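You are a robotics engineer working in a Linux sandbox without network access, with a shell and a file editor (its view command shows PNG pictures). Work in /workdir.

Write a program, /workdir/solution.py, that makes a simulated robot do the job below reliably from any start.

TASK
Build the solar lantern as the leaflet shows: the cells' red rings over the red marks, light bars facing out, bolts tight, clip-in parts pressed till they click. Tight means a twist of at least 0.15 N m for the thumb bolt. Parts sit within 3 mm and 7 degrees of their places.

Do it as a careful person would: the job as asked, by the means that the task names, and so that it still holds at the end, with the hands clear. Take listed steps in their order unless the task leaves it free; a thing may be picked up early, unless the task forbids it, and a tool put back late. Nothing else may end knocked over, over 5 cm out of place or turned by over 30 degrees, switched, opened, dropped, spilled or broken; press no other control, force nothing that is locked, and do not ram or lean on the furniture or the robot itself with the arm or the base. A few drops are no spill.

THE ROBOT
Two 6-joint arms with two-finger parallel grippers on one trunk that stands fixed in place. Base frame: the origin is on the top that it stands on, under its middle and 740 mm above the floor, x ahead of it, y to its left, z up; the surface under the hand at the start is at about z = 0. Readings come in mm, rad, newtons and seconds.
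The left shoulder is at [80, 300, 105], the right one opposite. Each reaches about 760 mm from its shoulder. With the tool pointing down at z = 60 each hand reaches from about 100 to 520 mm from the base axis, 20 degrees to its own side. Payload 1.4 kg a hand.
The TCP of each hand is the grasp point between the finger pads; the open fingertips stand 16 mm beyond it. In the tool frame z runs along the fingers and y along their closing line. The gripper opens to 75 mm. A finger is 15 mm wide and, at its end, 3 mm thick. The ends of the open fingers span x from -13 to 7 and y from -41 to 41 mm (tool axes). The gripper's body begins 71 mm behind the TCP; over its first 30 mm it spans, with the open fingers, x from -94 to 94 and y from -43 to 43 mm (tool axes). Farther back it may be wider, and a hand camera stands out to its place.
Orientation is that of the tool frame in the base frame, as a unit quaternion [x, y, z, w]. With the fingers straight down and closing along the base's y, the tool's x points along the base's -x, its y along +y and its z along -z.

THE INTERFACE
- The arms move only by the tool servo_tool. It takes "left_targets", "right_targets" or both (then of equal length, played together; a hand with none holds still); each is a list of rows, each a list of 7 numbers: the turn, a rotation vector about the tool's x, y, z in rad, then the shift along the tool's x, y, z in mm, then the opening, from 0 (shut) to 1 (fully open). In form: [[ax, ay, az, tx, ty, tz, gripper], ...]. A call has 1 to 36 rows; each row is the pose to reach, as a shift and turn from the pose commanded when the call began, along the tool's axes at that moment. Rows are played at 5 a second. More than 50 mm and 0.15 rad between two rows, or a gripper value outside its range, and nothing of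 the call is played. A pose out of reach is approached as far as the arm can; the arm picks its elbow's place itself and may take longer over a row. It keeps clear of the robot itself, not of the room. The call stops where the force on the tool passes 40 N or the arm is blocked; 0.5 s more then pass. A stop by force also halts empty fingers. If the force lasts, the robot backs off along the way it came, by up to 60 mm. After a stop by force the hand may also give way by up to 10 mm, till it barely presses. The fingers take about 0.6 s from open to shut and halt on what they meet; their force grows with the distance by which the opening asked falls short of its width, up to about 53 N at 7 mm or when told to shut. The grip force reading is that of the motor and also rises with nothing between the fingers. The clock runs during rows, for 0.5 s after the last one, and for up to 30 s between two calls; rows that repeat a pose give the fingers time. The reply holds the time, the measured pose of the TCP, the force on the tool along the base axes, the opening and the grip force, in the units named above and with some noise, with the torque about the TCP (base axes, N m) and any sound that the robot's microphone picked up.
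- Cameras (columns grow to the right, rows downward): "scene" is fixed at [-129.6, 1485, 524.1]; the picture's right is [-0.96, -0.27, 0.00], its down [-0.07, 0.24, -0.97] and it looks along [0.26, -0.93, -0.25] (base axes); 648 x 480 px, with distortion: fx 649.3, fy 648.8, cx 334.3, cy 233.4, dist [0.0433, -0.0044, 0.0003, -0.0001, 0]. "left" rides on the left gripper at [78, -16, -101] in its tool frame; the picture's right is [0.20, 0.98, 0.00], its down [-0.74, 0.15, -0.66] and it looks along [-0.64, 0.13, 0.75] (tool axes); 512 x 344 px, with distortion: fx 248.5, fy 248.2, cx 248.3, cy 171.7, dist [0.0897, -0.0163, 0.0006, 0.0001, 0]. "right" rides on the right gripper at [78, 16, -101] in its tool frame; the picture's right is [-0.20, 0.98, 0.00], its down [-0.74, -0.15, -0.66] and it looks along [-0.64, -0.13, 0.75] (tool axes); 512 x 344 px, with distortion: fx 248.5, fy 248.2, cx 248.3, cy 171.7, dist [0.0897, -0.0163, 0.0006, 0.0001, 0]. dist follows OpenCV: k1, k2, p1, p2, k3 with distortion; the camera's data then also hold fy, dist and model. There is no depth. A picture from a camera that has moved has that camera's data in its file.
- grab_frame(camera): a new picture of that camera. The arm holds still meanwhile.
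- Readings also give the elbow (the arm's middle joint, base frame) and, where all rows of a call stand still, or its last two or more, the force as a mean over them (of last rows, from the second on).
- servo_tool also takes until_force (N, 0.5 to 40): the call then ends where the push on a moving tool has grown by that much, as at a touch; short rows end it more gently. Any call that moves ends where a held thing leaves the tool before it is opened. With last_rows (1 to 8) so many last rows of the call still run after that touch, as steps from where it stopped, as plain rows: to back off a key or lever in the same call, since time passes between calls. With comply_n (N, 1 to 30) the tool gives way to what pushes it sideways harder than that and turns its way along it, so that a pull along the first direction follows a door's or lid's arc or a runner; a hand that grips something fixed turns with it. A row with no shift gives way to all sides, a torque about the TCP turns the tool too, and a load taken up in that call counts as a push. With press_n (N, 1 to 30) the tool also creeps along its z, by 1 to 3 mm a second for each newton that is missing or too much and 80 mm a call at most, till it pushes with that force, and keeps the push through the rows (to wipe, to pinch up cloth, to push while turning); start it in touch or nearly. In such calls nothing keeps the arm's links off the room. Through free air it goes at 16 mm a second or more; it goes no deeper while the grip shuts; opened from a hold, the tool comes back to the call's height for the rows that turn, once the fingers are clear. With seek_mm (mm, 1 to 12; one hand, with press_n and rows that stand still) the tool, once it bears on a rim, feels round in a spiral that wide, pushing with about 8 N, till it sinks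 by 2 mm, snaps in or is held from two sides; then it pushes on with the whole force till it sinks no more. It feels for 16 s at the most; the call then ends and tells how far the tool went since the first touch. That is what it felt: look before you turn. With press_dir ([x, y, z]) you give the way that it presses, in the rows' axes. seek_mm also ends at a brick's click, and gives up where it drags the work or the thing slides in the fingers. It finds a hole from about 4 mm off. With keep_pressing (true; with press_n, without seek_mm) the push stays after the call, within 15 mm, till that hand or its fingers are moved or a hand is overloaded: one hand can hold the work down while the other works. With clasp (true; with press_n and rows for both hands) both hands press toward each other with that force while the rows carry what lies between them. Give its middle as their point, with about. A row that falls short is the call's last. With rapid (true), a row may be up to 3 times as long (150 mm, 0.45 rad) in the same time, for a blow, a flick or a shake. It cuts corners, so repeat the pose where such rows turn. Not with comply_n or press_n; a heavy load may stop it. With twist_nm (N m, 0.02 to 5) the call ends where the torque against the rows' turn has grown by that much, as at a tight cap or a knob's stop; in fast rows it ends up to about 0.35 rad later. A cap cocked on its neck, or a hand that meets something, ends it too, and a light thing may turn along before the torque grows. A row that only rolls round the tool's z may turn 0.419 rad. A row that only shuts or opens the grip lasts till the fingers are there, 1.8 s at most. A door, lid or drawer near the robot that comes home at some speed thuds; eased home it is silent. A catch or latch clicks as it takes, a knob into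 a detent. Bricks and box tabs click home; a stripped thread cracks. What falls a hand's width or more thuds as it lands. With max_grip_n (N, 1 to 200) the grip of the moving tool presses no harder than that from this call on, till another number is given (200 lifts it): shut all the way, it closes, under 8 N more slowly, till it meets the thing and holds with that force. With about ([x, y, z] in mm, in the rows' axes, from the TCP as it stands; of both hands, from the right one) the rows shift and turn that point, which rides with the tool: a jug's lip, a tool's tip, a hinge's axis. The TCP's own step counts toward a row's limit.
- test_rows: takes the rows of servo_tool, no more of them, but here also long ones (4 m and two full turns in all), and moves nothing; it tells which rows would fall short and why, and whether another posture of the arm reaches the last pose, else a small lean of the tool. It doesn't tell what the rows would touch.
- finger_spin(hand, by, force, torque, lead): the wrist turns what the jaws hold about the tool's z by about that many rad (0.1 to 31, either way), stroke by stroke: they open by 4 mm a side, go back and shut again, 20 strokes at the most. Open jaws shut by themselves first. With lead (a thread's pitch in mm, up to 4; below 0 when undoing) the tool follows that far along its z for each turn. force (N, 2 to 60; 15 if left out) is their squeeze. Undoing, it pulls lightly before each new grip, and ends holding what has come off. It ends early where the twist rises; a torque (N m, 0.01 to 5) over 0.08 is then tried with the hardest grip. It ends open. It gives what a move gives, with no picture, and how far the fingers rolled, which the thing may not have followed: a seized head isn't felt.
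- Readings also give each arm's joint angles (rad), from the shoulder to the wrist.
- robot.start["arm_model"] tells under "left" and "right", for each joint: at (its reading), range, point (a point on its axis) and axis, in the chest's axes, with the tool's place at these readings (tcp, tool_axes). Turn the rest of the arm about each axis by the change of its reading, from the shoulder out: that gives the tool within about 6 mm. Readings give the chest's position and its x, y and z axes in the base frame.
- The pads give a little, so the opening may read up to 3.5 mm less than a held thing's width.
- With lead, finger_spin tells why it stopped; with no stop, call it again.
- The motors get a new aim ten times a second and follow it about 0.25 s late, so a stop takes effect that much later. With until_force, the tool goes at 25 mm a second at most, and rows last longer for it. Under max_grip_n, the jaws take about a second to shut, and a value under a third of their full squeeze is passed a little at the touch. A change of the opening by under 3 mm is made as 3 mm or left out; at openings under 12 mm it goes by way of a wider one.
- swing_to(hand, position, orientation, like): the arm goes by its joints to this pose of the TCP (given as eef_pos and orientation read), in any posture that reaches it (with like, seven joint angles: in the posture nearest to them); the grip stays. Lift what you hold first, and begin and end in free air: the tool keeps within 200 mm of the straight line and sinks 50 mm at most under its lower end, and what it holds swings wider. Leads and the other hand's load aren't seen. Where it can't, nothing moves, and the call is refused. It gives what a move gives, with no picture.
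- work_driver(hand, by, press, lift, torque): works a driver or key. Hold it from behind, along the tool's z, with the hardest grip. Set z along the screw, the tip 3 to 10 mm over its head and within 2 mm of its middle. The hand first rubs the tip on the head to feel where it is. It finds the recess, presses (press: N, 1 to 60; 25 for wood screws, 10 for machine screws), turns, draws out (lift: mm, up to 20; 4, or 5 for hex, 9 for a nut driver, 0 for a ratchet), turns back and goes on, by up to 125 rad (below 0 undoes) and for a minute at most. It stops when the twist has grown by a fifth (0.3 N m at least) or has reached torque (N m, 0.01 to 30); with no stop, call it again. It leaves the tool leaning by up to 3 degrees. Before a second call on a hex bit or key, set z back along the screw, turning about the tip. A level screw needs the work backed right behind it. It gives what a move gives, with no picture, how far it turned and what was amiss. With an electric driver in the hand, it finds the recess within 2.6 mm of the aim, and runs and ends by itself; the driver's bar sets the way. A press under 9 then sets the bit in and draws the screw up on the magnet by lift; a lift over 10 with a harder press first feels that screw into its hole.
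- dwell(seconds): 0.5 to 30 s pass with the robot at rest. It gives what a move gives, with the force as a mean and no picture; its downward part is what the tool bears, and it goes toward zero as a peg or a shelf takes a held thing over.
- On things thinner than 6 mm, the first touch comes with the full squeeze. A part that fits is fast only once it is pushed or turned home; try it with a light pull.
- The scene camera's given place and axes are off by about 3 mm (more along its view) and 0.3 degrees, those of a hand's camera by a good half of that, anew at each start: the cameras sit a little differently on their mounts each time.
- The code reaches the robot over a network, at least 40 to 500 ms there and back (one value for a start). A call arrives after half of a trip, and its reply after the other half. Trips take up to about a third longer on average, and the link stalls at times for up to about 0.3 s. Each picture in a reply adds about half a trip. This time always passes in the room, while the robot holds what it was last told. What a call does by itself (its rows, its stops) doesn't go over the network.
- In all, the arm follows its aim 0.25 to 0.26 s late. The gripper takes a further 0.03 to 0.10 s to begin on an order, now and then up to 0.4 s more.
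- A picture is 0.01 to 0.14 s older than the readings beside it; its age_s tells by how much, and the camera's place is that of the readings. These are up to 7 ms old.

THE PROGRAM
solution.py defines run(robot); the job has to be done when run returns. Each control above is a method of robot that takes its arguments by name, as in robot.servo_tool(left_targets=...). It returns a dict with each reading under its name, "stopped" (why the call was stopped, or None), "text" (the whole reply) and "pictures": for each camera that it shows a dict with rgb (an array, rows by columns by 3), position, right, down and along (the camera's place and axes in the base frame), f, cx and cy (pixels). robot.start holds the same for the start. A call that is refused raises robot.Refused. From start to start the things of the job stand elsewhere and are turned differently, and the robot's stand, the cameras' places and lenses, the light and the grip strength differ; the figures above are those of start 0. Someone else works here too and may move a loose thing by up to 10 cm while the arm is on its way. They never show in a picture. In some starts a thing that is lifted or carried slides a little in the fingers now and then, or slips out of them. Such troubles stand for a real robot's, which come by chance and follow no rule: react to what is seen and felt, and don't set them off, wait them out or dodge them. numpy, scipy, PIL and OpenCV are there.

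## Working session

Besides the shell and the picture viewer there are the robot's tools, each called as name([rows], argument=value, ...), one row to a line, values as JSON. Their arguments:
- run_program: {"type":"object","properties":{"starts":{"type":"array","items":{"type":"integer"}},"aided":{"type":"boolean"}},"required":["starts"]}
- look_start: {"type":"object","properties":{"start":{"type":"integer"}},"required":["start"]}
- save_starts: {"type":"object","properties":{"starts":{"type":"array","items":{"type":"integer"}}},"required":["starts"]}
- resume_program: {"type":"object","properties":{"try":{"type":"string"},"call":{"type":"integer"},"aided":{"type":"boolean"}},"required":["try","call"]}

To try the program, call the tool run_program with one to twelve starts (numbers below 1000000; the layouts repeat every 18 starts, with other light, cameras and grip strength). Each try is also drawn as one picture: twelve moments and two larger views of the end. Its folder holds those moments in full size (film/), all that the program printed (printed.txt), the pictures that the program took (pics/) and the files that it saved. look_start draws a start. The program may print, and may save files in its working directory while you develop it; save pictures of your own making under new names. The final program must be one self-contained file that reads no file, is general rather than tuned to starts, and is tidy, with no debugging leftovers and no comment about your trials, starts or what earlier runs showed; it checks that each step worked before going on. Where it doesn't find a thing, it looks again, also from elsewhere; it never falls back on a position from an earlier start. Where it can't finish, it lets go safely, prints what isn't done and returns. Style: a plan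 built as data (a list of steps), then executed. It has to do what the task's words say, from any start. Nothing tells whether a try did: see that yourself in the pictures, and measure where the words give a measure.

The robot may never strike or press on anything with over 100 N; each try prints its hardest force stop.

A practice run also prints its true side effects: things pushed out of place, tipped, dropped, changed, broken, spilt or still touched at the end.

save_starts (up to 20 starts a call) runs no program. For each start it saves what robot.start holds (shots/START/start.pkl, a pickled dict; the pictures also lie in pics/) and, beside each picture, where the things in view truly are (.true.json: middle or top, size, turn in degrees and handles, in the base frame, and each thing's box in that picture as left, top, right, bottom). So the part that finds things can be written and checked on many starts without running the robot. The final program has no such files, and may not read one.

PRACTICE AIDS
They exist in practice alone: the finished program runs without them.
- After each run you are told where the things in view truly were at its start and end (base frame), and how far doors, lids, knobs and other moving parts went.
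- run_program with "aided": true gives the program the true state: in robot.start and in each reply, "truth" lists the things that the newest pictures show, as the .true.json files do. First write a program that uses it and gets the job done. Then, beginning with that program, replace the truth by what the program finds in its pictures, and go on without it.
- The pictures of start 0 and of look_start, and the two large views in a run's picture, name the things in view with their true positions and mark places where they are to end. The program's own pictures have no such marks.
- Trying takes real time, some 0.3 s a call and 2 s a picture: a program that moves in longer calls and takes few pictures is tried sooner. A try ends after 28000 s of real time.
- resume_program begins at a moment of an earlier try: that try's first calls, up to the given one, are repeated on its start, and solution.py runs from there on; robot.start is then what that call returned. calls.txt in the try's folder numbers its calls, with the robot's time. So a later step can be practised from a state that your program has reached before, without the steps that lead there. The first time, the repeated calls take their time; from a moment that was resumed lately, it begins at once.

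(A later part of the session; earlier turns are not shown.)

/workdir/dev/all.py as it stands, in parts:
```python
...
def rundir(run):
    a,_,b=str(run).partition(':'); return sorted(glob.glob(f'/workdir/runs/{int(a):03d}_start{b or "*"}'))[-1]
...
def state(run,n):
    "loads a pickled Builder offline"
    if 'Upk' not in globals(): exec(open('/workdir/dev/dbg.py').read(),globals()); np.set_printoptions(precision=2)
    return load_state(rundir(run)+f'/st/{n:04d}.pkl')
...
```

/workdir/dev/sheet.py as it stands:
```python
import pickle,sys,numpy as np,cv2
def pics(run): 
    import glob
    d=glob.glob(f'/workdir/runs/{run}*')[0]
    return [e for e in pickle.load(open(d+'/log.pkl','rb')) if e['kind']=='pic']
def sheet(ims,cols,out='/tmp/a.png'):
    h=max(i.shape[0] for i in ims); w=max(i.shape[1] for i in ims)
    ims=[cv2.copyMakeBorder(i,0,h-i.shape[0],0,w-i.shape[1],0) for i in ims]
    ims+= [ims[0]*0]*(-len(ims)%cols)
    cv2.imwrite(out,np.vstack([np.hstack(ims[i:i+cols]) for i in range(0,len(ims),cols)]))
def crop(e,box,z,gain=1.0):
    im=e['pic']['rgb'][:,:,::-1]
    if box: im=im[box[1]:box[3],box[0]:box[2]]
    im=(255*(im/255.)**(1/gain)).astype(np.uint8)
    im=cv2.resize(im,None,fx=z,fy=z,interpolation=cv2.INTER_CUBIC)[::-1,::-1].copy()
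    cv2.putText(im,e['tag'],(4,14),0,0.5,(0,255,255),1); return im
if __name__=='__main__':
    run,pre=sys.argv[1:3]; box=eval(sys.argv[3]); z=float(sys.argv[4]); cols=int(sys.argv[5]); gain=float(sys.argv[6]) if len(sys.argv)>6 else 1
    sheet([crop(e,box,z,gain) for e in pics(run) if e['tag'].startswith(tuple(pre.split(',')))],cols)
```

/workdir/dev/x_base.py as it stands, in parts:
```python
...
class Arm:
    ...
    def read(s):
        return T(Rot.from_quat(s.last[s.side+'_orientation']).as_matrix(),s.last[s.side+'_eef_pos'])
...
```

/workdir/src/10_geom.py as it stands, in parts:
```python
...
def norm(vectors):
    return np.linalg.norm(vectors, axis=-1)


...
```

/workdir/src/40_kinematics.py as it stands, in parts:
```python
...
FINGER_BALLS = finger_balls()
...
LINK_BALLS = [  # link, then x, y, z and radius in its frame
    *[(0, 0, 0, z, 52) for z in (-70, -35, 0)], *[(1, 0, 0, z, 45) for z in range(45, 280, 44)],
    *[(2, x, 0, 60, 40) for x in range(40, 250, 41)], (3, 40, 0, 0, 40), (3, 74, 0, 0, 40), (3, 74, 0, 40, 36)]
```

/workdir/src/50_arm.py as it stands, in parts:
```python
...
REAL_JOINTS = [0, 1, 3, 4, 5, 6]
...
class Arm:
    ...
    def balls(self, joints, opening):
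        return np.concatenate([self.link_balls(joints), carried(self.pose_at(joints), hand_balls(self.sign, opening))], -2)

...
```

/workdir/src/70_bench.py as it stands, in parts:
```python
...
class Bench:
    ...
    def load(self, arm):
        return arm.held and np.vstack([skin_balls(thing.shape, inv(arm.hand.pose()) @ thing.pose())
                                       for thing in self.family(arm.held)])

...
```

```bash
cd /workdir; cat src/84_screwing* src/57_clutter* src/45_belief*; cat dev/dbg.py dev/all.py
```

```text
# ---------------------------------------------------------------- turning a thumb bolt

HEAD, HEAD_WIDTH, THREAD, PITCH, STROKE_STEP = 134.0, 22.0, 5.5, 0.8, 8
ON_HEAD = (TIP - 3) * EZ
Stroke = namedtuple('Stroke', 'cost arm tools')


def plan_stroke(room, arm, low, high):
    """The best clockwise sweep of a hand round an upright bolt's head that goes down from one point to another."""
    best, headings = Stroke(np.inf, arm, None), np.arange(720, 0, -STROKE_STEP)
    for lean in (0, 5, -5, 10, -10, 15, -15, 22, -22, 30, -30):
        tools = spin(2, headings * DEG) @ rot_y(lean) @ DOWN @ shift(*-ON_HEAD)
        costs = reach_costs(arm, shift(*low) @ tools, backed(shift(*high) @ tools, 6))
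        rows = np.flatnonzero(costs < 0.7)
        if len(rows):
            rows = rows[room.arm_gaps(arm, arm.joints_for(shift(*low) @ raised(tools[rows], 2)), HEAD_WIDTH + 9) > 1.5]
        for run in np.split(rows, np.flatnonzero(np.diff(rows) > 1) + 1):
            cost = abs(lean) / 10 + 60 / min(len(run) - 1, 20) if len(run) > 4 else np.inf
            if cost < best.cost:
                spare = max(len(run) - 21, 0) // 2
                best = Stroke(cost, arm, tools[run[spare:spare + 21]])
    return best


class Screwing:
    """A thumb bolt that stands in its thread is run down with a light grip and then tightened."""

    def __init__(self, builder, step):
        self.builder, self.step = builder, step
        self.bolt, seat = builder.placed[step.host]
        high = self.head()[:3, 3]
        low = high - (high[2] - (seat[2, 3] + HEAD - THREAD)) * EZ
        _, self.arm, self.tools = min((plan_stroke(builder.room(self.bolt), arm, low, high) for arm in builder.arms),
                                      key=lambda stroke: stroke.cost)
        if self.tools is None:
            raise Trouble('no hand can turn the bolt')

    def head(self):
        return shift(*apply(self.bolt.pose(), HEAD * EZ))

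    def look(self):
        view = self.builder.snap(self.arm)
        self.builder.see_lantern(view, self.step)
        self.bolt.loosen(spread_of(0.2, 0.2, 0.7, 0.05, 0.05, 0))
        self.builder.eyes.observe(view, self.bolt, 0.38)

    def swing_back(self, number):
        """Opens the fingers and takes them round to a numbered place in the stroke."""
        arm, path = self.arm, self.arm.joints_for(self.head() @ self.tools)
        if arm.opening < HEAD_WIDTH:
            arm.grip(HEAD_WIDTH + 9)
        if arm.adrift:
            arm.anchor()
        now = np.nanargmin(norm(path - arm.joints))
        arm.follow([joints for joints in path[np.linspace(now, number, abs(now - number) + 1).astype(int)]
                    if np.isfinite(joints).all()])
        self.look()
        arm.home_on(self.head() @ self.tools[number], 0.8, 1)

    def sweep(self):
        """One stroke. Tells whether the bolt went round freely."""
        arm = self.arm
        self.swing_back(0)
        arm.grip(0, 14)
        if abs(arm.width - HEAD_WIDTH) > 4:
            raise Setback('the fingers missed the bolt')
        path = [joints + arm.give(joints, -3 * EZ, ON_HEAD) for joints in arm.joints_for(self.head() @ self.tools[1:])
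                if np.isfinite(joints).all()]
        return arm.follow(path, free=False, twist_nm=0.15)

    def tighten(self):
        """Winds the wrist up against the bolt, time after time. Tells whether the bolt bore the twist."""
        arm, borne = self.arm, 0
        self.swing_back(len(self.tools) // 3)
        arm.grip(0, 45)
        for count in range(8):
            down = -EZ @ arm.hand.pose()[:3, :3]
            screws = joint_screws(arm.sign, arm.joints)
            rates = np.linalg.solve(screws, np.r_[np.cross(ON_HEAD, down), down])
            aim = (arm.joints + screws[3:].T @ down * 1000 * self.step.twist / STIFFNESS
                   + arm.give(arm.joints, -min(2 * count, 10) * EZ, ON_HEAD) + np.where(rates > 0, *arm.lag) * (abs(rates) > 0.05))
            arm.play([arm.aim + (aim - arm.aim) * share for share in (0.25, 0.5, 0.75, 1, 1, 1)])
            borne += rates @ (STIFFNESS * (arm.aim - arm.joints)) / 1000 > self.step.twist
            if borne == 2:
                break
        arm.play([arm.aim + (arm.joints - arm.aim) * share for share in (0.5, 0.85)])
        return borne == 2

    def run(self):
        builder, arm = self.builder, self.arm
        builder.park(arm.other)
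        middle = self.tools[len(self.tools) // 2]
        if not any(builder.travel(arm, joints, HEAD_WIDTH + 12) for back in (16, 12, 8)
                   for joints in [arm.joints_for(backed(self.head() @ middle, back))] if joint_room(joints) > -0.02):
            raise Setback('no way to the bolt')
        self.look()
        arm.slide_to(self.head() @ middle, 5)
        strokes = int(THREAD / PITCH * 360 / (STROKE_STEP * (len(self.tools) - 1)))
        try:
            for count in range(2 * strokes):
                if (not self.sweep() or (count > strokes and count % 3 == 0)) and self.tighten():
                    break
            else:
                raise Setback('the bolt does not get tight')
        finally:
            builder.let_go(arm, HEAD_WIDTH + 12, 16)
        builder.placed[self.step.name] = builder.placed[self.step.host]
# ---------------------------------------------------------------- what else stands on the bench

CELL = 8.0
GRID_LOW, GRID_SIZE = np.array([-60.0, -700.0, 0.0]), (108, 205, 42)
LEAFLET_SLOPE = 2.6


class Clutter:
    """Space is taken to be filled over every spot that no picture shows as bare bench or as part of the kit."""

    def __init__(self):
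        self.notes = []
        self.distances = self.bare = None

    def note(self, view, things):
        picture, camera = view.picture, view.camera()
        kit = picture.hidden.astype(np.uint8)
        for ball in view.other_arm:
            ahead = apply(inv(camera), ball[:3])
            if ahead[2] > 0.4 * norm(ahead):
                size = 1.1 * ball[3] * picture.focal[0] * norm(ahead) / ahead[2] ** 2
                cv2.circle(kit, tuple(picture.project(ahead).astype(int).tolist()), int(size), 1, -1)
        kit = kit > 0
        for thing in things:
            if thing.known:
                kit |= picture.silhouette(thing.shape, inv(camera) @ thing.pose(), 5)
        bench = cv2.erode(picture.painted('table').astype(np.uint8), np.ones((3, 3)))
        _, patches, stats, _ = cv2.connectedComponentsWithStats(cv2.morphologyEx(bench, cv2.MORPH_OPEN, np.ones((5, 5))))
        bench = (patches > 0) & (stats[patches, cv2.CC_STAT_AREA] > 900)
        near_bench = cv2.dilate(bench.astype(np.uint8), np.ones((7, 7))) > 0
        paper = picture.rgb.min(2) > 165
        classes = np.select([bench, kit | near_bench, paper], [1, 0, 3], 2).astype(np.uint8)
        self.notes.append((view.arm, view.joints, classes))
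        self.distances = None

    def excuse(self, thing):
        """What the pictures show at the place of a thing that has now been found is no clutter."""
        for arm, joints, classes in self.notes:
            seen = inv(arm.pose_at(joints) @ arm.camera.local) @ thing.pose()
            classes[arm.lens.silhouette(thing.shape, seen, 5) & (classes > 1)] = 0
        self.distances = None

    def sights(self, points):
        """For each point, how often it was seen against nothing known, the bench, some thing and paper."""
        counts = np.zeros((len(points), 4))
        for arm, joints, classes in self.notes:
            ahead = apply(inv(arm.pose_at(joints) @ arm.camera.local), points)
            rows = np.flatnonzero((ahead[:, 2] > 0.55 * norm(ahead)) & (norm(ahead) < 800))
            pixels = arm.lens.project(ahead[rows])
            counts[rows, arm.lens.at(classes, pixels) * arm.lens.shows(pixels)] += 1
        return counts

    def rebuild(self):
        cells = GRID_LOW + CELL * np.moveaxis(np.indices(GRID_SIZE), 0, -1)
        _, bench, other, paper = self.sights(cells[:, :, 0].reshape(-1, 3)).T.reshape(4, *GRID_SIZE[:2])
        taken = ((bench == 0) & (other + paper > 0)).astype(np.uint8)
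        taken = cv2.morphologyEx(taken, cv2.MORPH_OPEN, np.ones((2, 2)), anchor=(0, 0)) & taken
        white = cv2.blur(paper * taken, (21, 15)) > 0.25 * cv2.blur((paper + other) * taken, (21, 15))
        white &= cv2.erode(cv2.dilate(cv2.erode(taken, np.ones((15, 15))), np.ones((27, 27))), np.ones((3, 3))) > 0
        rows = np.arange(GRID_SIZE[0])[:, None]
        behind = CELL * (rows - np.maximum.accumulate(np.where(taken, -1, rows), 0))
        heights = np.where(white, LEAFLET_SLOPE * behind, 70) * taken
        filled = cells[..., 2] < heights[..., None]
        filled[filled] = self.sights(cells[filled])[:, 1] == 0
        self.distances = distance_transform_edt(~filled, CELL).astype(np.float32) - CELL / 2
        self.bare, self.heights = bench > 0, (filled * cells[..., 2]).max(2)

    def distance(self, points):
        if self.distances is None:
            self.rebuild()
        return map_coordinates(self.distances, ((points - GRID_LOW) / CELL).T, order=1, mode='nearest')

    def is_bare(self, points):
        """Whether the bench has been seen under each point."""
        self.distance(points[:1])
        return map_coordinates(self.bare * 1.0, ((points - GRID_LOW)[:, :2] / CELL).T, order=0) > 0
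# ---------------------------------------------------------------- what the robot believes

def spread_of(*values):
    """A twist's covariance from its standard deviations: x, y, z in mm, then three turns in degrees."""
    return np.diag((np.array(values) * (1, 1, 1, DEG, DEG, DEG)) ** 2)


class Belief:
    """One Kalman filter over the errors of the arms, of the cameras' mounts and of the things' places."""

    def __init__(self):
        self.frames = []
        self.covariance = np.zeros((0, 0))

    def enrol(self, frame, covariance):
        start = len(self.covariance)
        self.frames.append(frame)
        self.covariance = block_diag(self.covariance, covariance)
        return slice(start, len(self.covariance))

    def save(self):
        return self.covariance.copy(), [dict(vars(frame)) for frame in self.frames]

    def restore(self, saved):
        self.covariance = saved[0].copy()
        for frame, state in zip(self.frames, saved[1]):
            vars(frame).update(state)

    def relation(self, frame, reference):
        """The pose of a frame as seen from another, and how its error depends on the state."""
        seen = inv(reference.pose()) @ frame.pose()
        return seen, frame.jacobian() - adjoint(inv(seen)) @ reference.jacobian()

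    def doubt(self, frame, reference):
        jacobian = self.relation(frame, reference)[1]
        return jacobian @ self.covariance @ jacobian.T

    def learn(self, frame, reference, seen, information):
        """Takes in a measurement of where a frame is, as seen from another."""
        expected, jacobian = self.relation(frame, reference)
        shared = self.covariance @ jacobian.T
        gain = shared @ np.linalg.solve(np.eye(6) + information @ jacobian @ shared, information)
        change = gain @ twist_of(inv(expected) @ seen)
        self.covariance -= gain @ shared.T
        self.covariance = (self.covariance + self.covariance.T) / 2
        for each in self.frames:
            each.nudge(change[each.slots])


class Frame:
    """A pose on top of its parent's; its error is a twist in its own axes."""

    def __init__(self, belief, parent, local, covariance):
        self.belief, self.parent, self.local = belief, parent, local
        self.slots = belief.enrol(self, covariance)

    def pose(self):
        return self.parent.pose() @ self.local if self.parent else self.local

    def own_jacobian(self):
        return np.eye(6)

    def jacobian(self):
        out = np.zeros((6, len(self.belief.covariance)))
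        if self.parent:
            out += adjoint(inv(self.local)) @ self.parent.jacobian()
        out[:, self.slots] += self.own_jacobian()
        return out

    def nudge(self, change):
        self.local = self.local @ step_of(change)

    def loosen(self, covariance):
        self.belief.covariance[self.slots, self.slots] += covariance

    def fade(self, share):
        """Keeps only this share of the link between the frame's error and all else."""
        self.belief.covariance[self.slots] *= share
        self.belief.covariance[:, self.slots] *= share

    def put(self, parent, local, covariance):
        self.parent, self.local = parent, local
        self.fade(0)
        self.loosen(covariance)

    def turn_about(self, step):
        """The frame was believed to lie one way round, and lies another."""
        back, covariance = adjoint(inv(step)), self.belief.covariance
        self.local = self.local @ step
        covariance[self.slots] = back @ covariance[self.slots]
        covariance[:, self.slots] = covariance[:, self.slots] @ back.T

    def hang_on(self, parent):
        """From now on the frame moves with another parent; it stays where it is."""
        local, rows = self.belief.relation(self, parent)
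        self.parent, self.local = parent, local
        covariance = self.belief.covariance
        covariance[self.slots] = rows @ covariance
        covariance[:, self.slots] = covariance @ rows.T


class Linkage(Frame):
    """The tool on an arm's stand. Each joint is off its reading by an offset and a sag under the hand's weight."""

    def __init__(self, belief, stand, sign):
        spread = np.array([1.5, 1.5, 1.5, 3.5, 2, 2, 0.01, 0.5, 0.5, 1.5, 1.5, 1.5]) * DEG
        super().__init__(belief, stand, np.eye(4), np.diag(spread ** 2))
        self.sign, self.errors = sign, np.zeros(12)
        self.joints = self.settled = np.zeros(6)

    def levers(self, joints):
        """The weight's lever about each joint, per 400 mm."""
        *links, tool = link_poses(self.sign, joints)
        middle = tool[..., :3, :] @ (-40, 0, -120, 1)
        axes = ((2, self.sign), (1, 1), (1, 1), (1, 1), (2, -self.sign), (0, self.sign))
        return np.stack([way * np.cross(middle - link[..., :3, 3], link[..., :3, axis])[..., 2]
                         for link, (axis, way) in zip(links, axes)], -1) / 400

    def bend(self, joints):
        return self.errors[:6] + self.errors[6:] * self.levers(joints)

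    def set(self, joints):
        self.joints = joints
        self.local = link_poses(self.sign, joints + self.bend(joints))[-1]

    def own_jacobian(self):
        screws = joint_screws(self.sign, self.joints + self.bend(self.joints))
        return np.c_[screws, screws * self.levers(self.joints)]

    def nudge(self, change):
        self.errors = self.errors + change
        self.set(self.joints)
import pickle,os,io,time,zlib,traceback
np.set_printoptions(precision=1,suppress=True,linewidth=200)
DBG={'n':0,'robot':None,'t0':time.time(),'seen':[],'b':None,'mute':0,'truth':{}}
def fmt(x):
    if isinstance(x,np.ndarray): return str(x).replace('  ',' ').replace('[ ','[')
    if isinstance(x,(float,np.floating)): return f'{x:.2f}'
    if isinstance(x,(list,tuple)) and not hasattr(x,'_fields'): return '['+' '.join(map(fmt,x))+']'
    if isinstance(x,Move):
        f=lambda o:f'lean {np.degrees(np.arccos(min(1,-o.tool[2,2]))):.0f} x{o.extra:.0f} o{o.opening:.0f} c{o.cost:.1f}' if o else '-'
        return f'{x.arm.side} c{x.cost:.1f} w{x.width:.0f} | {f(x.pick)} | {f(x.place)}'
    if isinstance(x,Thing): return x.kind
    if isinstance(x,Arm): return x.side
    return str(x)
def twd(m): t=twist_of(m); return np.r_[t[:3],t[3:]/DEG]
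def now(): return DBG['robot'].count+DBG['n'] if DBG['robot'] else 0
def dbg(tag,*a):
    flush()
    with open('dbg.txt','a') as f: print(now(),tag,*map(fmt,a),file=f)
def flush():
    seen,DBG['seen']=DBG['seen'],[]; b=DBG['b']
    for view in dict.fromkeys(s[0] for s in seen):
        own=[s for s in seen if s[0] is view]; things=[s[1] for s in own]; os.makedirs('ov',exist_ok=True)
        pickle.dump(dict(arm=view.arm.side,cam=own[-1][4],width=view.width,hand=own[-1][5],other=view.other_hand_state,pic=view.call,
            things=[(t.kind,p,t in things,None) for t,p in own[-1][6]],doubts=[(s[1].kind,s[7],s[8]) for s in own],
            lens=(view.picture.focal,view.picture.centre,view.picture.dist),last=own[-1][9]),open(f'ov/{view.call:04d}_{view.arm.side[0]}_{now()-view.call}.pkl','wb'))
        with open('dbg.txt','a') as f: print(view.call,'see',view.arm.side[0],'; '.join(f"{s[1].kind} {fmt(s[2])}"+(f" {fmt(s[3])}" if s[3] is not None and (norm(s[3][:3])>0.9 or norm(s[3][3:])>1.5) else '') for s in own),file=f)
class Rec:
    "logs every call"
    def __init__(s,robot): s.r=robot; s.start=robot.start; s.Refused=robot.Refused; s.log=[]; s.count=0; DBG['robot']=s; s.note(robot.start)
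    def note(s,r):
        if r.get('truth'): DBG['truth']=r['truth']
    def __getattr__(s,name):
        if name.startswith('__'): raise AttributeError(name)
        f=getattr(s.r,name)
        def g(**kw):
            flush(); s.count+=1
            try: r=f(**kw)
            except s.Refused as e: s.log.append((now(),name,kw,{'refused':str(e)})); dbg('REFUSED',name,e); raise
            s.log.append((now(),name,kw,{k:v for k,v in r.items() if k!='pictures'})); s.note(r)
            x=[l for l in r['text'].split('\n') if l and not l.startswith(('time','left_','right_','chest','stops so far')) and 'joints allow' not in l]
            if x and name!='grab_frame': dbg('#',' | '.join(x)[:300])
            return r
        return g
    def save(s): flush(); pickle.dump(s.log,open('log.pkl','wb'))
class Pk(pickle.Pickler):
    def persistent_id(s,o):
        if isinstance(o,Rec): return ('robot',0)
        if isinstance(o,type) and globals().get(o.__name__) is o and o.__module__==Rec.__module__: return ('g',o.__name__)
        if isinstance(o,Shape):
            for k,v in SHAPES.items():
                if v is o: return ('shape',k)
        if isinstance(o,Looks):
            for k,v in LOOKS.items():
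                if v is o: return ('looks',k)
        if isinstance(o,np.ndarray) and o.shape==GRID_SIZE: return ('none',0)
class Upk(pickle.Unpickler):
    def persistent_load(s,p): return DBG['robot'] if p[0]=='robot' else globals()[p[1]] if p[0]=='g' else SHAPES[p[1]] if p[0]=='shape' else LOOKS[p[1]] if p[0]=='looks' else None
def keep_state(b,tag):
    os.makedirs('st',exist_ok=True); f=io.BytesIO(); Pk(f).dump(b); open(f'st/{now():04d}.pkl','wb').write(zlib.compress(f.getvalue(),1))
    dbg('STATE',tag,f"t={time.time()-DBG['t0']:.0f} cpu={time.process_time():.0f}")
def load_state(path):
    DBG['n']=int(os.path.basename(path)[:4]); b=DBG['b']=Upk(io.BytesIO(zlib.decompress(open(path,'rb').read()))).load()
    b.foot.shape=foot_shape(b.marks)
    return b
def wrap_(owner,name,pre=None,post=None,mute=False):
    f=getattr(owner,name); static=isinstance(vars(owner).get(name),staticmethod)
    def g(*a,**k):
        c=pre and pre(*a,**k); DBG['mute']+=mute
        try: r=f(*a,**k)
        finally: DBG['mute']-=mute
        if post: post(c,r,*a,**k)
        return r
    setattr(owner,name,staticmethod(g) if static else g)
def true_of(thing):
    "truth beside belief, relative to the true foot"
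    b=DBG['b']; T=DBG['truth']; key={'bolt':'thumb bolt'}.get(thing.kind,thing.kind)
    xs=[x for x in T if key in x['name'].split() or x['name'].endswith(key)]; xs=[x for x in xs if x['name'].endswith('rack')==thing.kind.endswith('rack')]
    if not xs: return 'no truth'
    x=min(xs,key=lambda x:norm(np.array(x['centre'])-thing.middle())); f=[x for x in T if x['name'].endswith('foot')]
    out=f"true {x['centre']} yaw {x['yaw']} tilt {x.get('tilt')} (belief {fmt(thing.middle())} {yaw_of(thing.pose()):.0f})"
    if f and thing is not b.foot: out+=f" on foot {fmt(apply(inv(shift(*f[0]['centre'][:2])@rot_z(f[0]['yaw'])),x['centre']))}"
    return out
def patch():
    def view_post(c,r,s,arm,data): s.call=now(); s.other_hand_state=arm.other.hand.pose(),arm.other.width
    wrap_(View,'__init__',None,view_post)
    def ob_pre(s,view,thing,*a,**k): cam=view.camera(); return inv(cam)@thing.pose(),s.belief.doubt(thing,view.arm.camera)
    def ob_post(c,r,s,view,thing,*a,**k):
        if r is None or DBG['mute']: return
        cam=view.camera(); mid=shift(*thing.shape.middle)
        DBG['seen'].append((view,thing,r,twd(inv(c[0]@mid)@inv(cam)@thing.pose()@mid),cam,view.arm.hand.pose(),[(t,t.pose()) for t in s.things if t.known or t is thing],c[0],c[1],thing.pose()))
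    wrap_(Eyes,'observe',ob_pre,ob_post)
    wrap_(Setback,'__init__',lambda s,*a:dbg('SETBACK',*a)); wrap_(Trouble,'__init__',lambda s,*a:dbg('TROUBLE',*a))
    wrap_(Bench,'find',None,lambda c,r,s,v,t,rests:(r or len(v)>5) and dbg('find',t,r,true_of(t) if r else '') ,mute=True)
    wrap_(Bench,'locate',lambda s,t:dbg('LOCATE',t,t.last_seen,true_of(t)))
    wrap_(Bench,'read_details',None,lambda c,r,s,v,t:t.kind in('deck','cell','bar','foot') and (r or abs(t.lead)<0.1) and dbg('lead',t,t.lead,r,s.marks if t.kind=='foot' else ''))
    wrap_(Bench,'travel',None,lambda c,r,s,arm,*a:r or dbg('NO TRAVEL',arm))
    wrap_(Bench,'view_of',None,lambda c,r,s,arm,*a,**k:r or dbg('no view',arm))
    wrap_(Builder,'attempt',lambda s,name,*a:keep_state(s,'before '+name))
    wrap_(Builder,'recover',lambda s:any(not t.known for t in s.things) and keep_state(s,'recover'))
    wrap_(Builder,'relay',lambda s,p,st:dbg('relay',p),lambda c,r,*a:r or dbg('NO RELAY'))
    wrap_(Builder,'put_aside',lambda s,arm:dbg('put aside',arm,arm.held))
    wrap_(Builder,'lay_down',lambda s,m:dbg('lay down',m,m.place.tool[:3,3]))
    wrap_(Hands,'take',lambda s,p,m:dbg('take',p,m,true_of(p)),lambda c,r,s,p,m:dbg('held',f'w {m.arm.width:.1f}',true_of(p)))
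    wrap_(Hands,'push',lambda arm,f,*a:arm.hand.pose(),lambda c,r,arm,f,*a:dbg('push',f,arm.hand.pose()[:3,3]-c[:3,3]))
    wrap_(Hands,'poke',lambda s,p,f:dbg('poke',f))
    wrap_(Fitting,'feel',lambda s:s.part.local,lambda c,r,s:dbg('felt',twd(inv(c)@s.part.local)))
    wrap_(Fitting,'insert',lambda s:dbg('insert','doubt',s.doubt()))
    wrap_(Fitting,'lower',None,lambda c,r,s,aside,low:dbg('peck',np.array(aside),'->',twd(inv(s.goal())@s.part.pose()),'lowest',float(low)))
    wrap_(Fitting,'release',lambda s:dbg('release',twd(inv(s.goal())@s.part.pose())),lambda c,r,s:s.clicked() and dbg('clicked'))
    wrap_(Fitting,'misfit',None,lambda c,r,s:dbg('misfit',r,'click' if s.clicked() else '',true_of(s.part)))
    wrap_(Screwing,'__init__',None,lambda c,r,s,*a:dbg('screw',s.arm,len(s.tools),f'lean {np.degrees(np.arccos(-s.tools[0][2,2])):.0f}'))
    wrap_(Screwing,'sweep',None,lambda c,r,s:dbg('sweep',r,f'w {s.arm.width:.1f} head {s.head()[2,3]:.1f}',true_of(s.bolt).split('(')[0]))
    wrap_(Screwing,'tighten',None,lambda c,r,s:dbg('tighten',r))
import os; os.environ['OMP_NUM_THREADS']=os.environ['OPENBLAS_NUM_THREADS']='1'
import glob,pickle,sys,time,json
for f in sorted(glob.glob('/workdir/src/*.py')): exec(compile(open(f).read(),f,'exec'))
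cv2.setNumThreads(1)
np.set_printoptions(precision=2,suppress=True,linewidth=170)
sys.path.insert(0,'/workdir/dev')
from sheet import sheet
def getlog(pat): return pickle.load(open(sorted(glob.glob(f'/workdir/runs/{pat}/log.pkl'))[-1],'rb'))
def survey_log(s): return getlog(f'00[89]_start{s}' if s<14 else f'010_start{s}')
def truths(log):
    T={}
    for n,k,r in log:
        for x in r.get('truth') or []: T[(x['name'],tuple(x['centre']))]=x
    return list(T.values())
def overlay(view,things,z=2,box=None,gain=1.3,tag='',only=None):
    pic=view.picture; cam=view.camera(); P=[]
    for t in things:
        if t.known and (only is None or t in only) and view.share_in_sight(t.shape,t.pose())>0:
            P.append(Outline(pic,cam,view.scene(t,things),2.0).pixels)
    P=np.vstack(P) if P else np.zeros((0,2))
    if box is None: box=(0,0,512,290) if only is None or not len(P) else np.r_[np.maximum(P.min(0)-15,0),np.minimum(P.max(0)+15,pic.size)].astype(int)
    if z>50: z=min(z/(box[2]-box[0]),0.75*z/(box[3]-box[1]))
    im=(255*(pic.rgb[box[1]:box[3],box[0]:box[2],::-1]/255)**(1/gain)).astype(np.uint8)
    im=cv2.resize(im,None,fx=z,fy=z,interpolation=cv2.INTER_CUBIC)
    for p in P:
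        q=(p-box[:2]+0.5)*z-0.5
        cv2.circle(im,tuple(int(v) for v in np.rint(q*16)),9,(255,0,255),-1,cv2.LINE_AA,4)
    im=im[::-1,::-1].copy(); cv2.putText(im,tag,(4,14),0,0.5,(0,255,255),1); return im
class Stub: pass
def rundir(run):
    a,_,b=str(run).partition(':'); return sorted(glob.glob(f'/workdir/runs/{int(a):03d}_start{b or "*"}'))[-1]
def replay_survey(s):
    log=survey_log(s); R=Stub(); R.start=log[0][2]; B=Belief(); A={k:Arm(R,B,k) for k in('left','right')}; views=[]; A['left'].other,A['right'].other=A['right'],A['left']
    for n,k,r in log[1:]:
        if n=='grab_frame': views.append(View(A[k['camera']],r['pictures'][k['camera']]))
        else: [a.take_reading(r) for a in A.values()]
    return log,B,A,views
def compare(view,things,t,size=200,tag=''):
    "real crop beside rendered crop"
    pic=view.picture; cam=view.camera(); P=pic.project(apply(inv(cam)@t.pose(),t.shape.skin)); c=(P.min(0)+P.max(0))/2; h=(P.max(0)-P.min(0)).max()/2+6
    g=np.linspace(h,-h,size); px=np.stack(np.meshgrid(g,g),-1)+c
    real=lookup(pic.rgb,px,cv2.INTER_CUBIC); col=trace(view.scene(t,things),cam[:3,3],pic.rays(px)@cam[:3,:3].T)[1].reshape(size,size,3)
    im=np.clip(np.vstack([real,col])[...,::-1],0,255).astype(np.uint8).copy(); cv2.putText(im,tag,(2,12),0,0.45,(0,255,255),1); return im
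def draw_map(C,things,tag='',z=3):
    C.distance(np.zeros((1,3))); h=C.heights
    im=np.zeros(h.shape+(3,),np.uint8); im[C.bare]=(80,80,20); im[h>0]=cv2.applyColorMap(np.clip(h,0,255).astype(np.uint8),cv2.COLORMAP_AUTUMN)[h>0]; im[h>160]=(200,200,200)
    im=cv2.resize(im,None,fx=z,fy=z,interpolation=cv2.INTER_NEAREST)
    for t in things:
        if t.known:
            for p in apply(t.pose(),t.shape.skin):
                q=((p-GRID_LOW)/CELL+0.5)*z; im[int(np.clip(q[0],0,im.shape[0]-1)),int(np.clip(q[1],0,im.shape[1]-1))]=(255,255,0) if t.kind not in('handle','core','knob','stopper','disc','globe') else (255,0,255)
    im=im[::-1,::-1].copy(); cv2.putText(im,tag,(4,14),0,0.5,(0,255,255),1); return im
def state(run,n):
    "loads a pickled Builder offline"
    if 'Upk' not in globals(): exec(open('/workdir/dev/dbg.py').read(),globals()); np.set_printoptions(precision=2)
    return load_state(rundir(run)+f'/st/{n:04d}.pkl')
def why(end,arm,G):
    t,c=end.survey(arm,G); rows=np.flatnonzero(np.isfinite(c.min((1,2))))
    o=best_options(end,arm,G,rows,t,c) if len(rows) else []
    return {int(r):x.cost for r,x in zip(rows,o) if x.cost<np.inf},len(rows)
```

```bash
cd /workdir; grep -h "robot's body\|out of reach\|short of\|fell short" runs/02[34]*/dbg.txt | cut -c1-260 | head -8; python3 - <<'P'
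import pickle,glob
for f in sorted(glob.glob('/workdir/runs/02[34]_*/log.pkl')):
    for n,name,kw,r in pickle.load(open(f,'rb')):
        if 'text' in r and any(w in r['text'] for w in ('out of reach','short of','fell short')): print(f[14:26],n,name,r['stopped'])
P
sed -n 1,111p src/40_kinematics.py | grep -v '^$' | sed -n 1,200p | grep -n "def \|^[A-Z_]* = " ; sed -n 1,20p src/10_geom.py
```

```text
248 # left hand out of reach, approached as far as the arm can: row 5 (row 5: the arm would meet the other arm; short by 9.0 mm and 0.035 rad)
250 # left hand out of reach, approached as far as the arm can: row 1 (row 1: the arm would meet the other arm; short by 16.0 mm and 0.052 rad)
176 # left hand out of reach, approached as far as the arm can: row 34 (row 34: the arm would meet the other arm; short by 5.0 mm and 0.017 rad)
98 # right hand out of reach, approached as far as the arm can: row 5 (row 5: the arm would meet the robot's body; short by 4.0 mm and 0.017 rad)
023_start6/l 248 servo_tool None
023_start6/l 250 servo_tool None
024_start12/ 176 servo_tool None
024_start17/ 98 servo_tool None
2:JOINT_LOW = np.array([-2.583, -1.536, 0.035, -1.536, 0.035, -2.059])
3:JOINT_HIGH = np.array([3.019, 2.059, 3.054, 1.536, 3.107, 2.059])
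4:JOINT_KEEP = np.array([0.1, 0.1, 0.42, 0.03, 0.25, 0.04])
6:STRAIGHT_ELBOW = np.arctan2(FOREARM[2], FOREARM[0])
7:TIP = 16.5
8:FINGER = np.array([  # z, far x, near x, inner y, outer y
10:FINGER_EDGE = np.array([(7.95, 0, 12.66), (7.95, 1.64, 12.66), (8.16, 6.28, -14), (8.14, 20.9, -49.1)])  # the camera's side
11:def spin(axis, angles):
20:def link_poses(sign, joints):
27:def joint_screws(sign, joints):
32:def solve_joints(sign, tools):
49:def joint_room(joints):
54:def finger_shape():
59:def finger_balls():
73:def hand_balls(sign, opening):
82:def padded(balls):
85:FINGER_BALLS = finger_balls()
86:FINGERS = [Shape(*[Hull('finger', np.array(points) * (1, side, 1)) for points in finger_shape()]) for side in (-1, 1)]
87:RAIL = Shape(Prism('finger', 106, 130, -101, -66, x=-39))
88:LINK_BALLS = [  # link, then x, y, z and radius in its frame
import contextlib
import copy
import functools
import itertools
import re
from collections import namedtuple

import cv2
import numpy as np
from scipy.linalg import block_diag
from scipy.ndimage import distance_transform_edt, gaussian_filter1d, map_coordinates
from scipy.sparse.csgraph import dijkstra
from scipy.spatial import ConvexHull
from scipy.spatial.transform import Rotation

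# ---------------------------------------------------------------- geometry
# Lengths are in mm. Poses are 4 x 4 matrices. Twists are (shift, turn in rad).

DEG = np.pi / 180
EX, EY, EZ = np.eye(3)
```

```bash
cd /workdir; sed -n '/^def rough_fit/,/^def fine_fit/p' src/30_vision.py; sed -n '/^class Shape/,/def distance/p' src/20_solids.py | head -50; cat /tmp/t2.py
```

```text
def rough_fit(outline, seen, doubt, dice):
    """Draws poses from the doubt about a thing and narrows them down to the one whose edges agree best."""
    root = np.linalg.cholesky(doubt + 1e-10 * np.eye(6))
    rows = np.linspace(0, len(outline) - 1, min(len(outline), 110)).astype(int)
    outline.keep(rows)

    def pixels_for(draws):
        twists = draws @ root.T
        points = outline.points @ Rotation.from_rotvec(twists[:, 3:]).as_matrix().transpose(0, 2, 1)
        return outline.picture.project(apply(seen, points + twists[:, None, :3]))

    sway = np.sqrt(((pixels_for(np.eye(6)) - outline.pixels) ** 2).sum(2).mean(1).sum())
    kept, scatter, count = np.zeros((1, 6)), 1.3, int(np.clip(12 * sway ** 2, 200, 1200))
    while True:
        blur = 4.0 if sway * scatter > 12 else 2.0 if sway * scatter > 3 else 1.0
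        draws = np.vstack([kept, kept[np.arange(count) % len(kept)] + scatter * dice.normal(size=(count, 6))])
        merit = outline.agreement(pixels_for(draws), blur).mean(1) - 0.004 * (draws ** 2).sum(1)
        kept, scatter, count = draws[np.argsort(-merit)[:10]], scatter * 0.4, 250
        if sway * scatter < 0.6:
            return root @ kept[0], merit.max()


Fit = namedtuple('Fit', 'place information edges count')


def fine_fit(picture, camera, scene, start, doubt):
class Shape:
    """A rigid union of solids."""

    def __init__(self, *solids):
        self.solids = solids
        self.pieces = [piece for solid in solids for piece in (solid, *solid.holes)]
        corners = np.vstack([solid.corners() for solid in solids])
        self.low, self.high = corners.min(0), corners.max(0)
        self.middle = (self.low + self.high) / 2
        self.box = Prism('dark', *(self.high - self.low)[:2], self.low[2], self.high[2], 0, *self.middle[:2])
        self.reach = norm(self.high - self.middle)

    def cast(self, origin, rays):
        """Depth, piece and normal of the first hit of each ray."""
        depth, piece = np.full(len(rays), np.inf), np.full(len(rays), -1)
        near, far = self.box.span(origin, rays)
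        inside = np.flatnonzero((near < far) & (far > 0))
        for solid in self.solids if len(inside) else ():
            near, far = solid.span(origin, rays[inside])
            met = (near < far) & (near > 0) & (near < depth[inside])
            if not met.any():
                continue
            rows, near, far = inside[met], near[met], far[met]
            first = self.pieces.index(solid)
            which = np.full(len(rows), first)
            gaps = [hole.span(origin, rays[rows]) for hole in solid.holes]
            for number, (start, end) in 2 * list(enumerate(gaps)):
                through = (start <= near + 1e-3) & (end > near)
                near, which = np.where(through, end, near), np.where(through, first + 1 + number, which)
            hit = (near < far - 1e-3) & (near < depth[rows])
            depth[rows[hit]], piece[rows[hit]] = near[hit], which[hit]
        normal = np.zeros((len(rays), 3))
        for number in np.unique(piece[piece >= 0]):
            rows = piece == number
            face = self.pieces[number].normal(origin + rays[rows] * depth[rows, None])
            normal[rows] = -face * np.sign((face * rays[rows]).sum(1))[:, None]
        return depth, piece, normal

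    def distance(self, points):
exec(open('/workdir/dev/all.py').read())
for run,n,k in (('24:9',204,4),('24:14',273,5),('24:12',336,8)):
    b=state(run,n); step=PLAN[k]
    if k==4:
        part=b.one('stopper'); 
        def sd(part,goal):
            global move
            move=plan_move(b.arms,grasps_of(part.kind),b.pick_of(part),Place(b.room(*b.family(part)),part.kind,[goal],22,0)); return move
        b.set_down=sd; b.relay(part,step)
    else: part,move=b.plan_step(step)
    arm=move.arm; end=arm.joints_for(backed(move.pick.tool,move.back)); room=b.room()
    print(run,fmt(move),'start',arm.joints,'end',end,'other',arm.other.joints)
    nodes=np.array([arm.joints,end]+waypoints(arm,arm.joints,end))
    print(' room',room.arm_gaps(arm,nodes,move.pick.opening).round(0)); print(' apart',arms_apart(arm,nodes,move.pick.opening).round(0))
    print(' route',find_route(room,arm,end,move.pick.opening))
    o=arm.other; o.joints=b.rest_posture(o); o.linkage.set(o.joints)
    print(' parked apart',arms_apart(arm,nodes,move.pick.opening).round(0)); print(' route',find_route(room,arm,end,move.pick.opening))
```

```bash
cd /workdir; sed -n '/^def hand_balls/,$p' src/40_kinematics.py; cat > /tmp/t5.py <<'P'
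exec(open('/workdir/dev/all.py').read())
for run,n0,n in (('23:6',None,248),('23:6',None,250),('24:12',None,176)):
    d=rundir(run); st=sorted(glob.glob(d+'/st/*.pkl'))[1]; b=state(run,int(st[-8:-4]))
    log=pickle.load(open(d+'/log.pkl','rb')); r=[x for x in log if x[0]==n][0][3]
    J=[np.array(r[a.side+'_joint angles'])[REAL_JOINTS] for a in b.arms]
    B=[]
    for a,j in zip(b.arms,J):
        a.linkage.errors*=0; a.stand.local=a.base; a.hand.local=np.eye(4); B.append(a.balls(j,r[a.side+'_gripper_width']))
    D=norm(B[0][:,None,:3]-B[1][:,:3])-B[0][:,3:]-B[1][:,3]; i,k=np.unravel_index(D.argmin(),D.shape)
    print(run,n,D.min().round(1),i,k,len(LINK_BALLS),len(FINGER_BALLS),len(B[0]),B[0][i],B[1][k],r['left_eef_pos'],r['right_eef_pos'],r['left_elbow'],r['right_elbow'])
    L=len(LINK_BALLS); print('  links-links',D[:L,:L].min().round(),'links-hand',D[:L,L:].min().round(),D[L:,:L].min().round(),'hand-hand',D[L:,L:].min().round())
P
python3 /tmp/t5.py; cat dev/x_ho.py | head -40; cat runs/025*/printed.txt | cut -c1-220 | head -30
```

```text
def hand_balls(sign, opening):
    """Balls that fill the fingers, the gripper's body and the camera, in the tool's frame; for one opening or many."""
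    body = [(x, y, -86, 20) for x in (-74, -53, -31, -10) for y in (-28, 0, 28)]
    body += [(x, y, z, 1) for x in (-94, 10) for y in (-43, 0, 43) for z in (-71, -101)]
    body += [(-44, 0, z, 38) for z in (-115, -140, -165)]
    body += [(x, sign * (x + 44) / 8, -116, 12) for x in (0, 18, 36, 54)] + [(84, 16 * sign, -108, 21)]
    finger = padded(FINGER_BALLS) + np.asarray(opening)[..., None, None] * (0, 0.5, 0, 0)
    body = np.broadcast_to(padded(np.array(body, float)), finger.shape[:-2] + (len(body), 4))
    return np.concatenate([finger, finger * (1, -1, 1, 1), body], -2)


def padded(balls):
    """The farther from the fingers' ends, the less surely the hand's place is known."""
    return balls + np.clip(0.035 * (norm(balls[:, :3] - TIP * EZ) - 35), 0, 4)[:, None] * (0, 0, 0, 1)


FINGER_BALLS = finger_balls()
FINGERS = [Shape(*[Hull('finger', np.array(points) * (1, side, 1)) for points in finger_shape()]) for side in (-1, 1)]
RAIL = Shape(Prism('finger', 106, 130, -101, -66, x=-39))
LINK_BALLS = [  # link, then x, y, z and radius in its frame
    *[(0, 0, 0, z, 52) for z in (-70, -35, 0)], *[(1, 0, 0, z, 45) for z in range(45, 280, 44)],
    *[(2, x, 0, 60, 40) for x in range(40, 250, 41)], (3, 40, 0, 0, 40), (3, 74, 0, 0, 40), (3, 74, 0, 40, 36)]
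23:6 248 64.4 12 273 18 121 292 [314.47  59.59 317.61  40.  ] [237.24  -0.15 268.36   5.  ] [341.7, -30.8, 49.8] [218.5, -10.0, 125.3] [188.1, 179.1, 318.0] [65.9, -279.9, 369.1]
  links-links 68.0 links-hand 64.0 152.0 hand-hand 64.0
23:6 250 64.4 12 273 18 121 292 [314.47  59.59 317.61  40.  ] [237.24  -0.15 268.36   5.  ] [341.7, -30.8, 49.8] [218.5, -10.0, 125.2] [188.1, 179.1, 318.0] [65.9, -279.9, 369.1]
  links-links 68.0 links-hand 64.0 152.0 hand-hand 65.0
24:12 176 61.5 17 10 18 121 292 [ 158.41 -100.77  359.91   36.  ] [ 238.25 -212.57  364.8    40.  ] [152.8, -66.9, 177.4] [236.5, -147.7, 71.4] [87.1, 191.0, 352.0] [148.0, -257.0, 357.0]
  links-links 61.0 links-hand 167.0 70.0 hand-hand 81.0
def run(robot):
    b=Bench(robot); L,R=b.arms
    for arm in b.arms:
        arm.anchor(); arm.follow(arm.joint_line([arm.joints, posture(arm, arm.sign * arm.joints[0] / DEG, 240, 200, 15, 0)]), 12)
    for arm in b.arms: arm.follow(arm.joint_line([arm.joints,b.rest_posture(arm)]),12)
    for lean,rl,rr in ((50,0,0),(65,0,0),(85,0,0),(85,0,90),(65,90,90),(65,-90,90),(65,90,-90),(50,90,-90)):
        mid=np.array([230,0,210.])
        tools=[shift(*mid)@rot_z(h)@rot_y(-lean)@rot_z(r)@DOWN@shift(z=-TIP-bk) for h,r,bk in ((-90,rl,8),(90,rr,70))]
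        js=[a.joints_for(t) for a,t in zip(b.arms,tools)]
        if min(joint_room(j) for j in js)<0: print(lean,rl,rr,'no reach',[joint_room(j) for j in js]); continue
        for a,j in zip(b.arms,js): a.follow(a.joint_line([a.joints,j]))
        r=robot.test_rows(right_targets=[[0,0,0,0,0,3*k,0.3] for k in range(1,30)])
        t=[l for l in r['text'].split('\n') if not l.startswith(('time','left_','right_','chest'))]
        gaps=[ball_gaps(carried(R.hand.pose()@shift(z=3*k),hand_balls(R.sign,22)),carried(L.hand.pose(),hand_balls(L.sign,12))) for k in (1,10,15,20,23,26)]
        print(lean,rl,rr,np.round(gaps),' | '.join(t)[:330])
        for a in b.arms[::-1]: a.follow(a.joint_line([a.joints,b.rest_posture(a)]))
50 0 0 [ 44.  19.   5.  -9. -16. -18.] every row is in reach
65 0 0 [69. 42. 27. 13.  6.  2.] every row is in reach
85 0 0 [74. 47. 32. 18.  9.  2.] every row is in reach
85 0 90 no reach [np.float64(0.08525933652751311), np.float64(-0.15616658086395813)]
65 90 90 no reach [np.float64(0.3922950742248421), np.float64(-0.19607216218772902)]
65 -90 90 no reach [np.float64(0.05139351492567904), np.float64(-0.19607216218772902)]
65 90 -90 [66. 39. 24.  9.  1. -3.] every row is in reach
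50 90 -90 [60. 33. 19.  4. -2. -3.] every row is in reach
```

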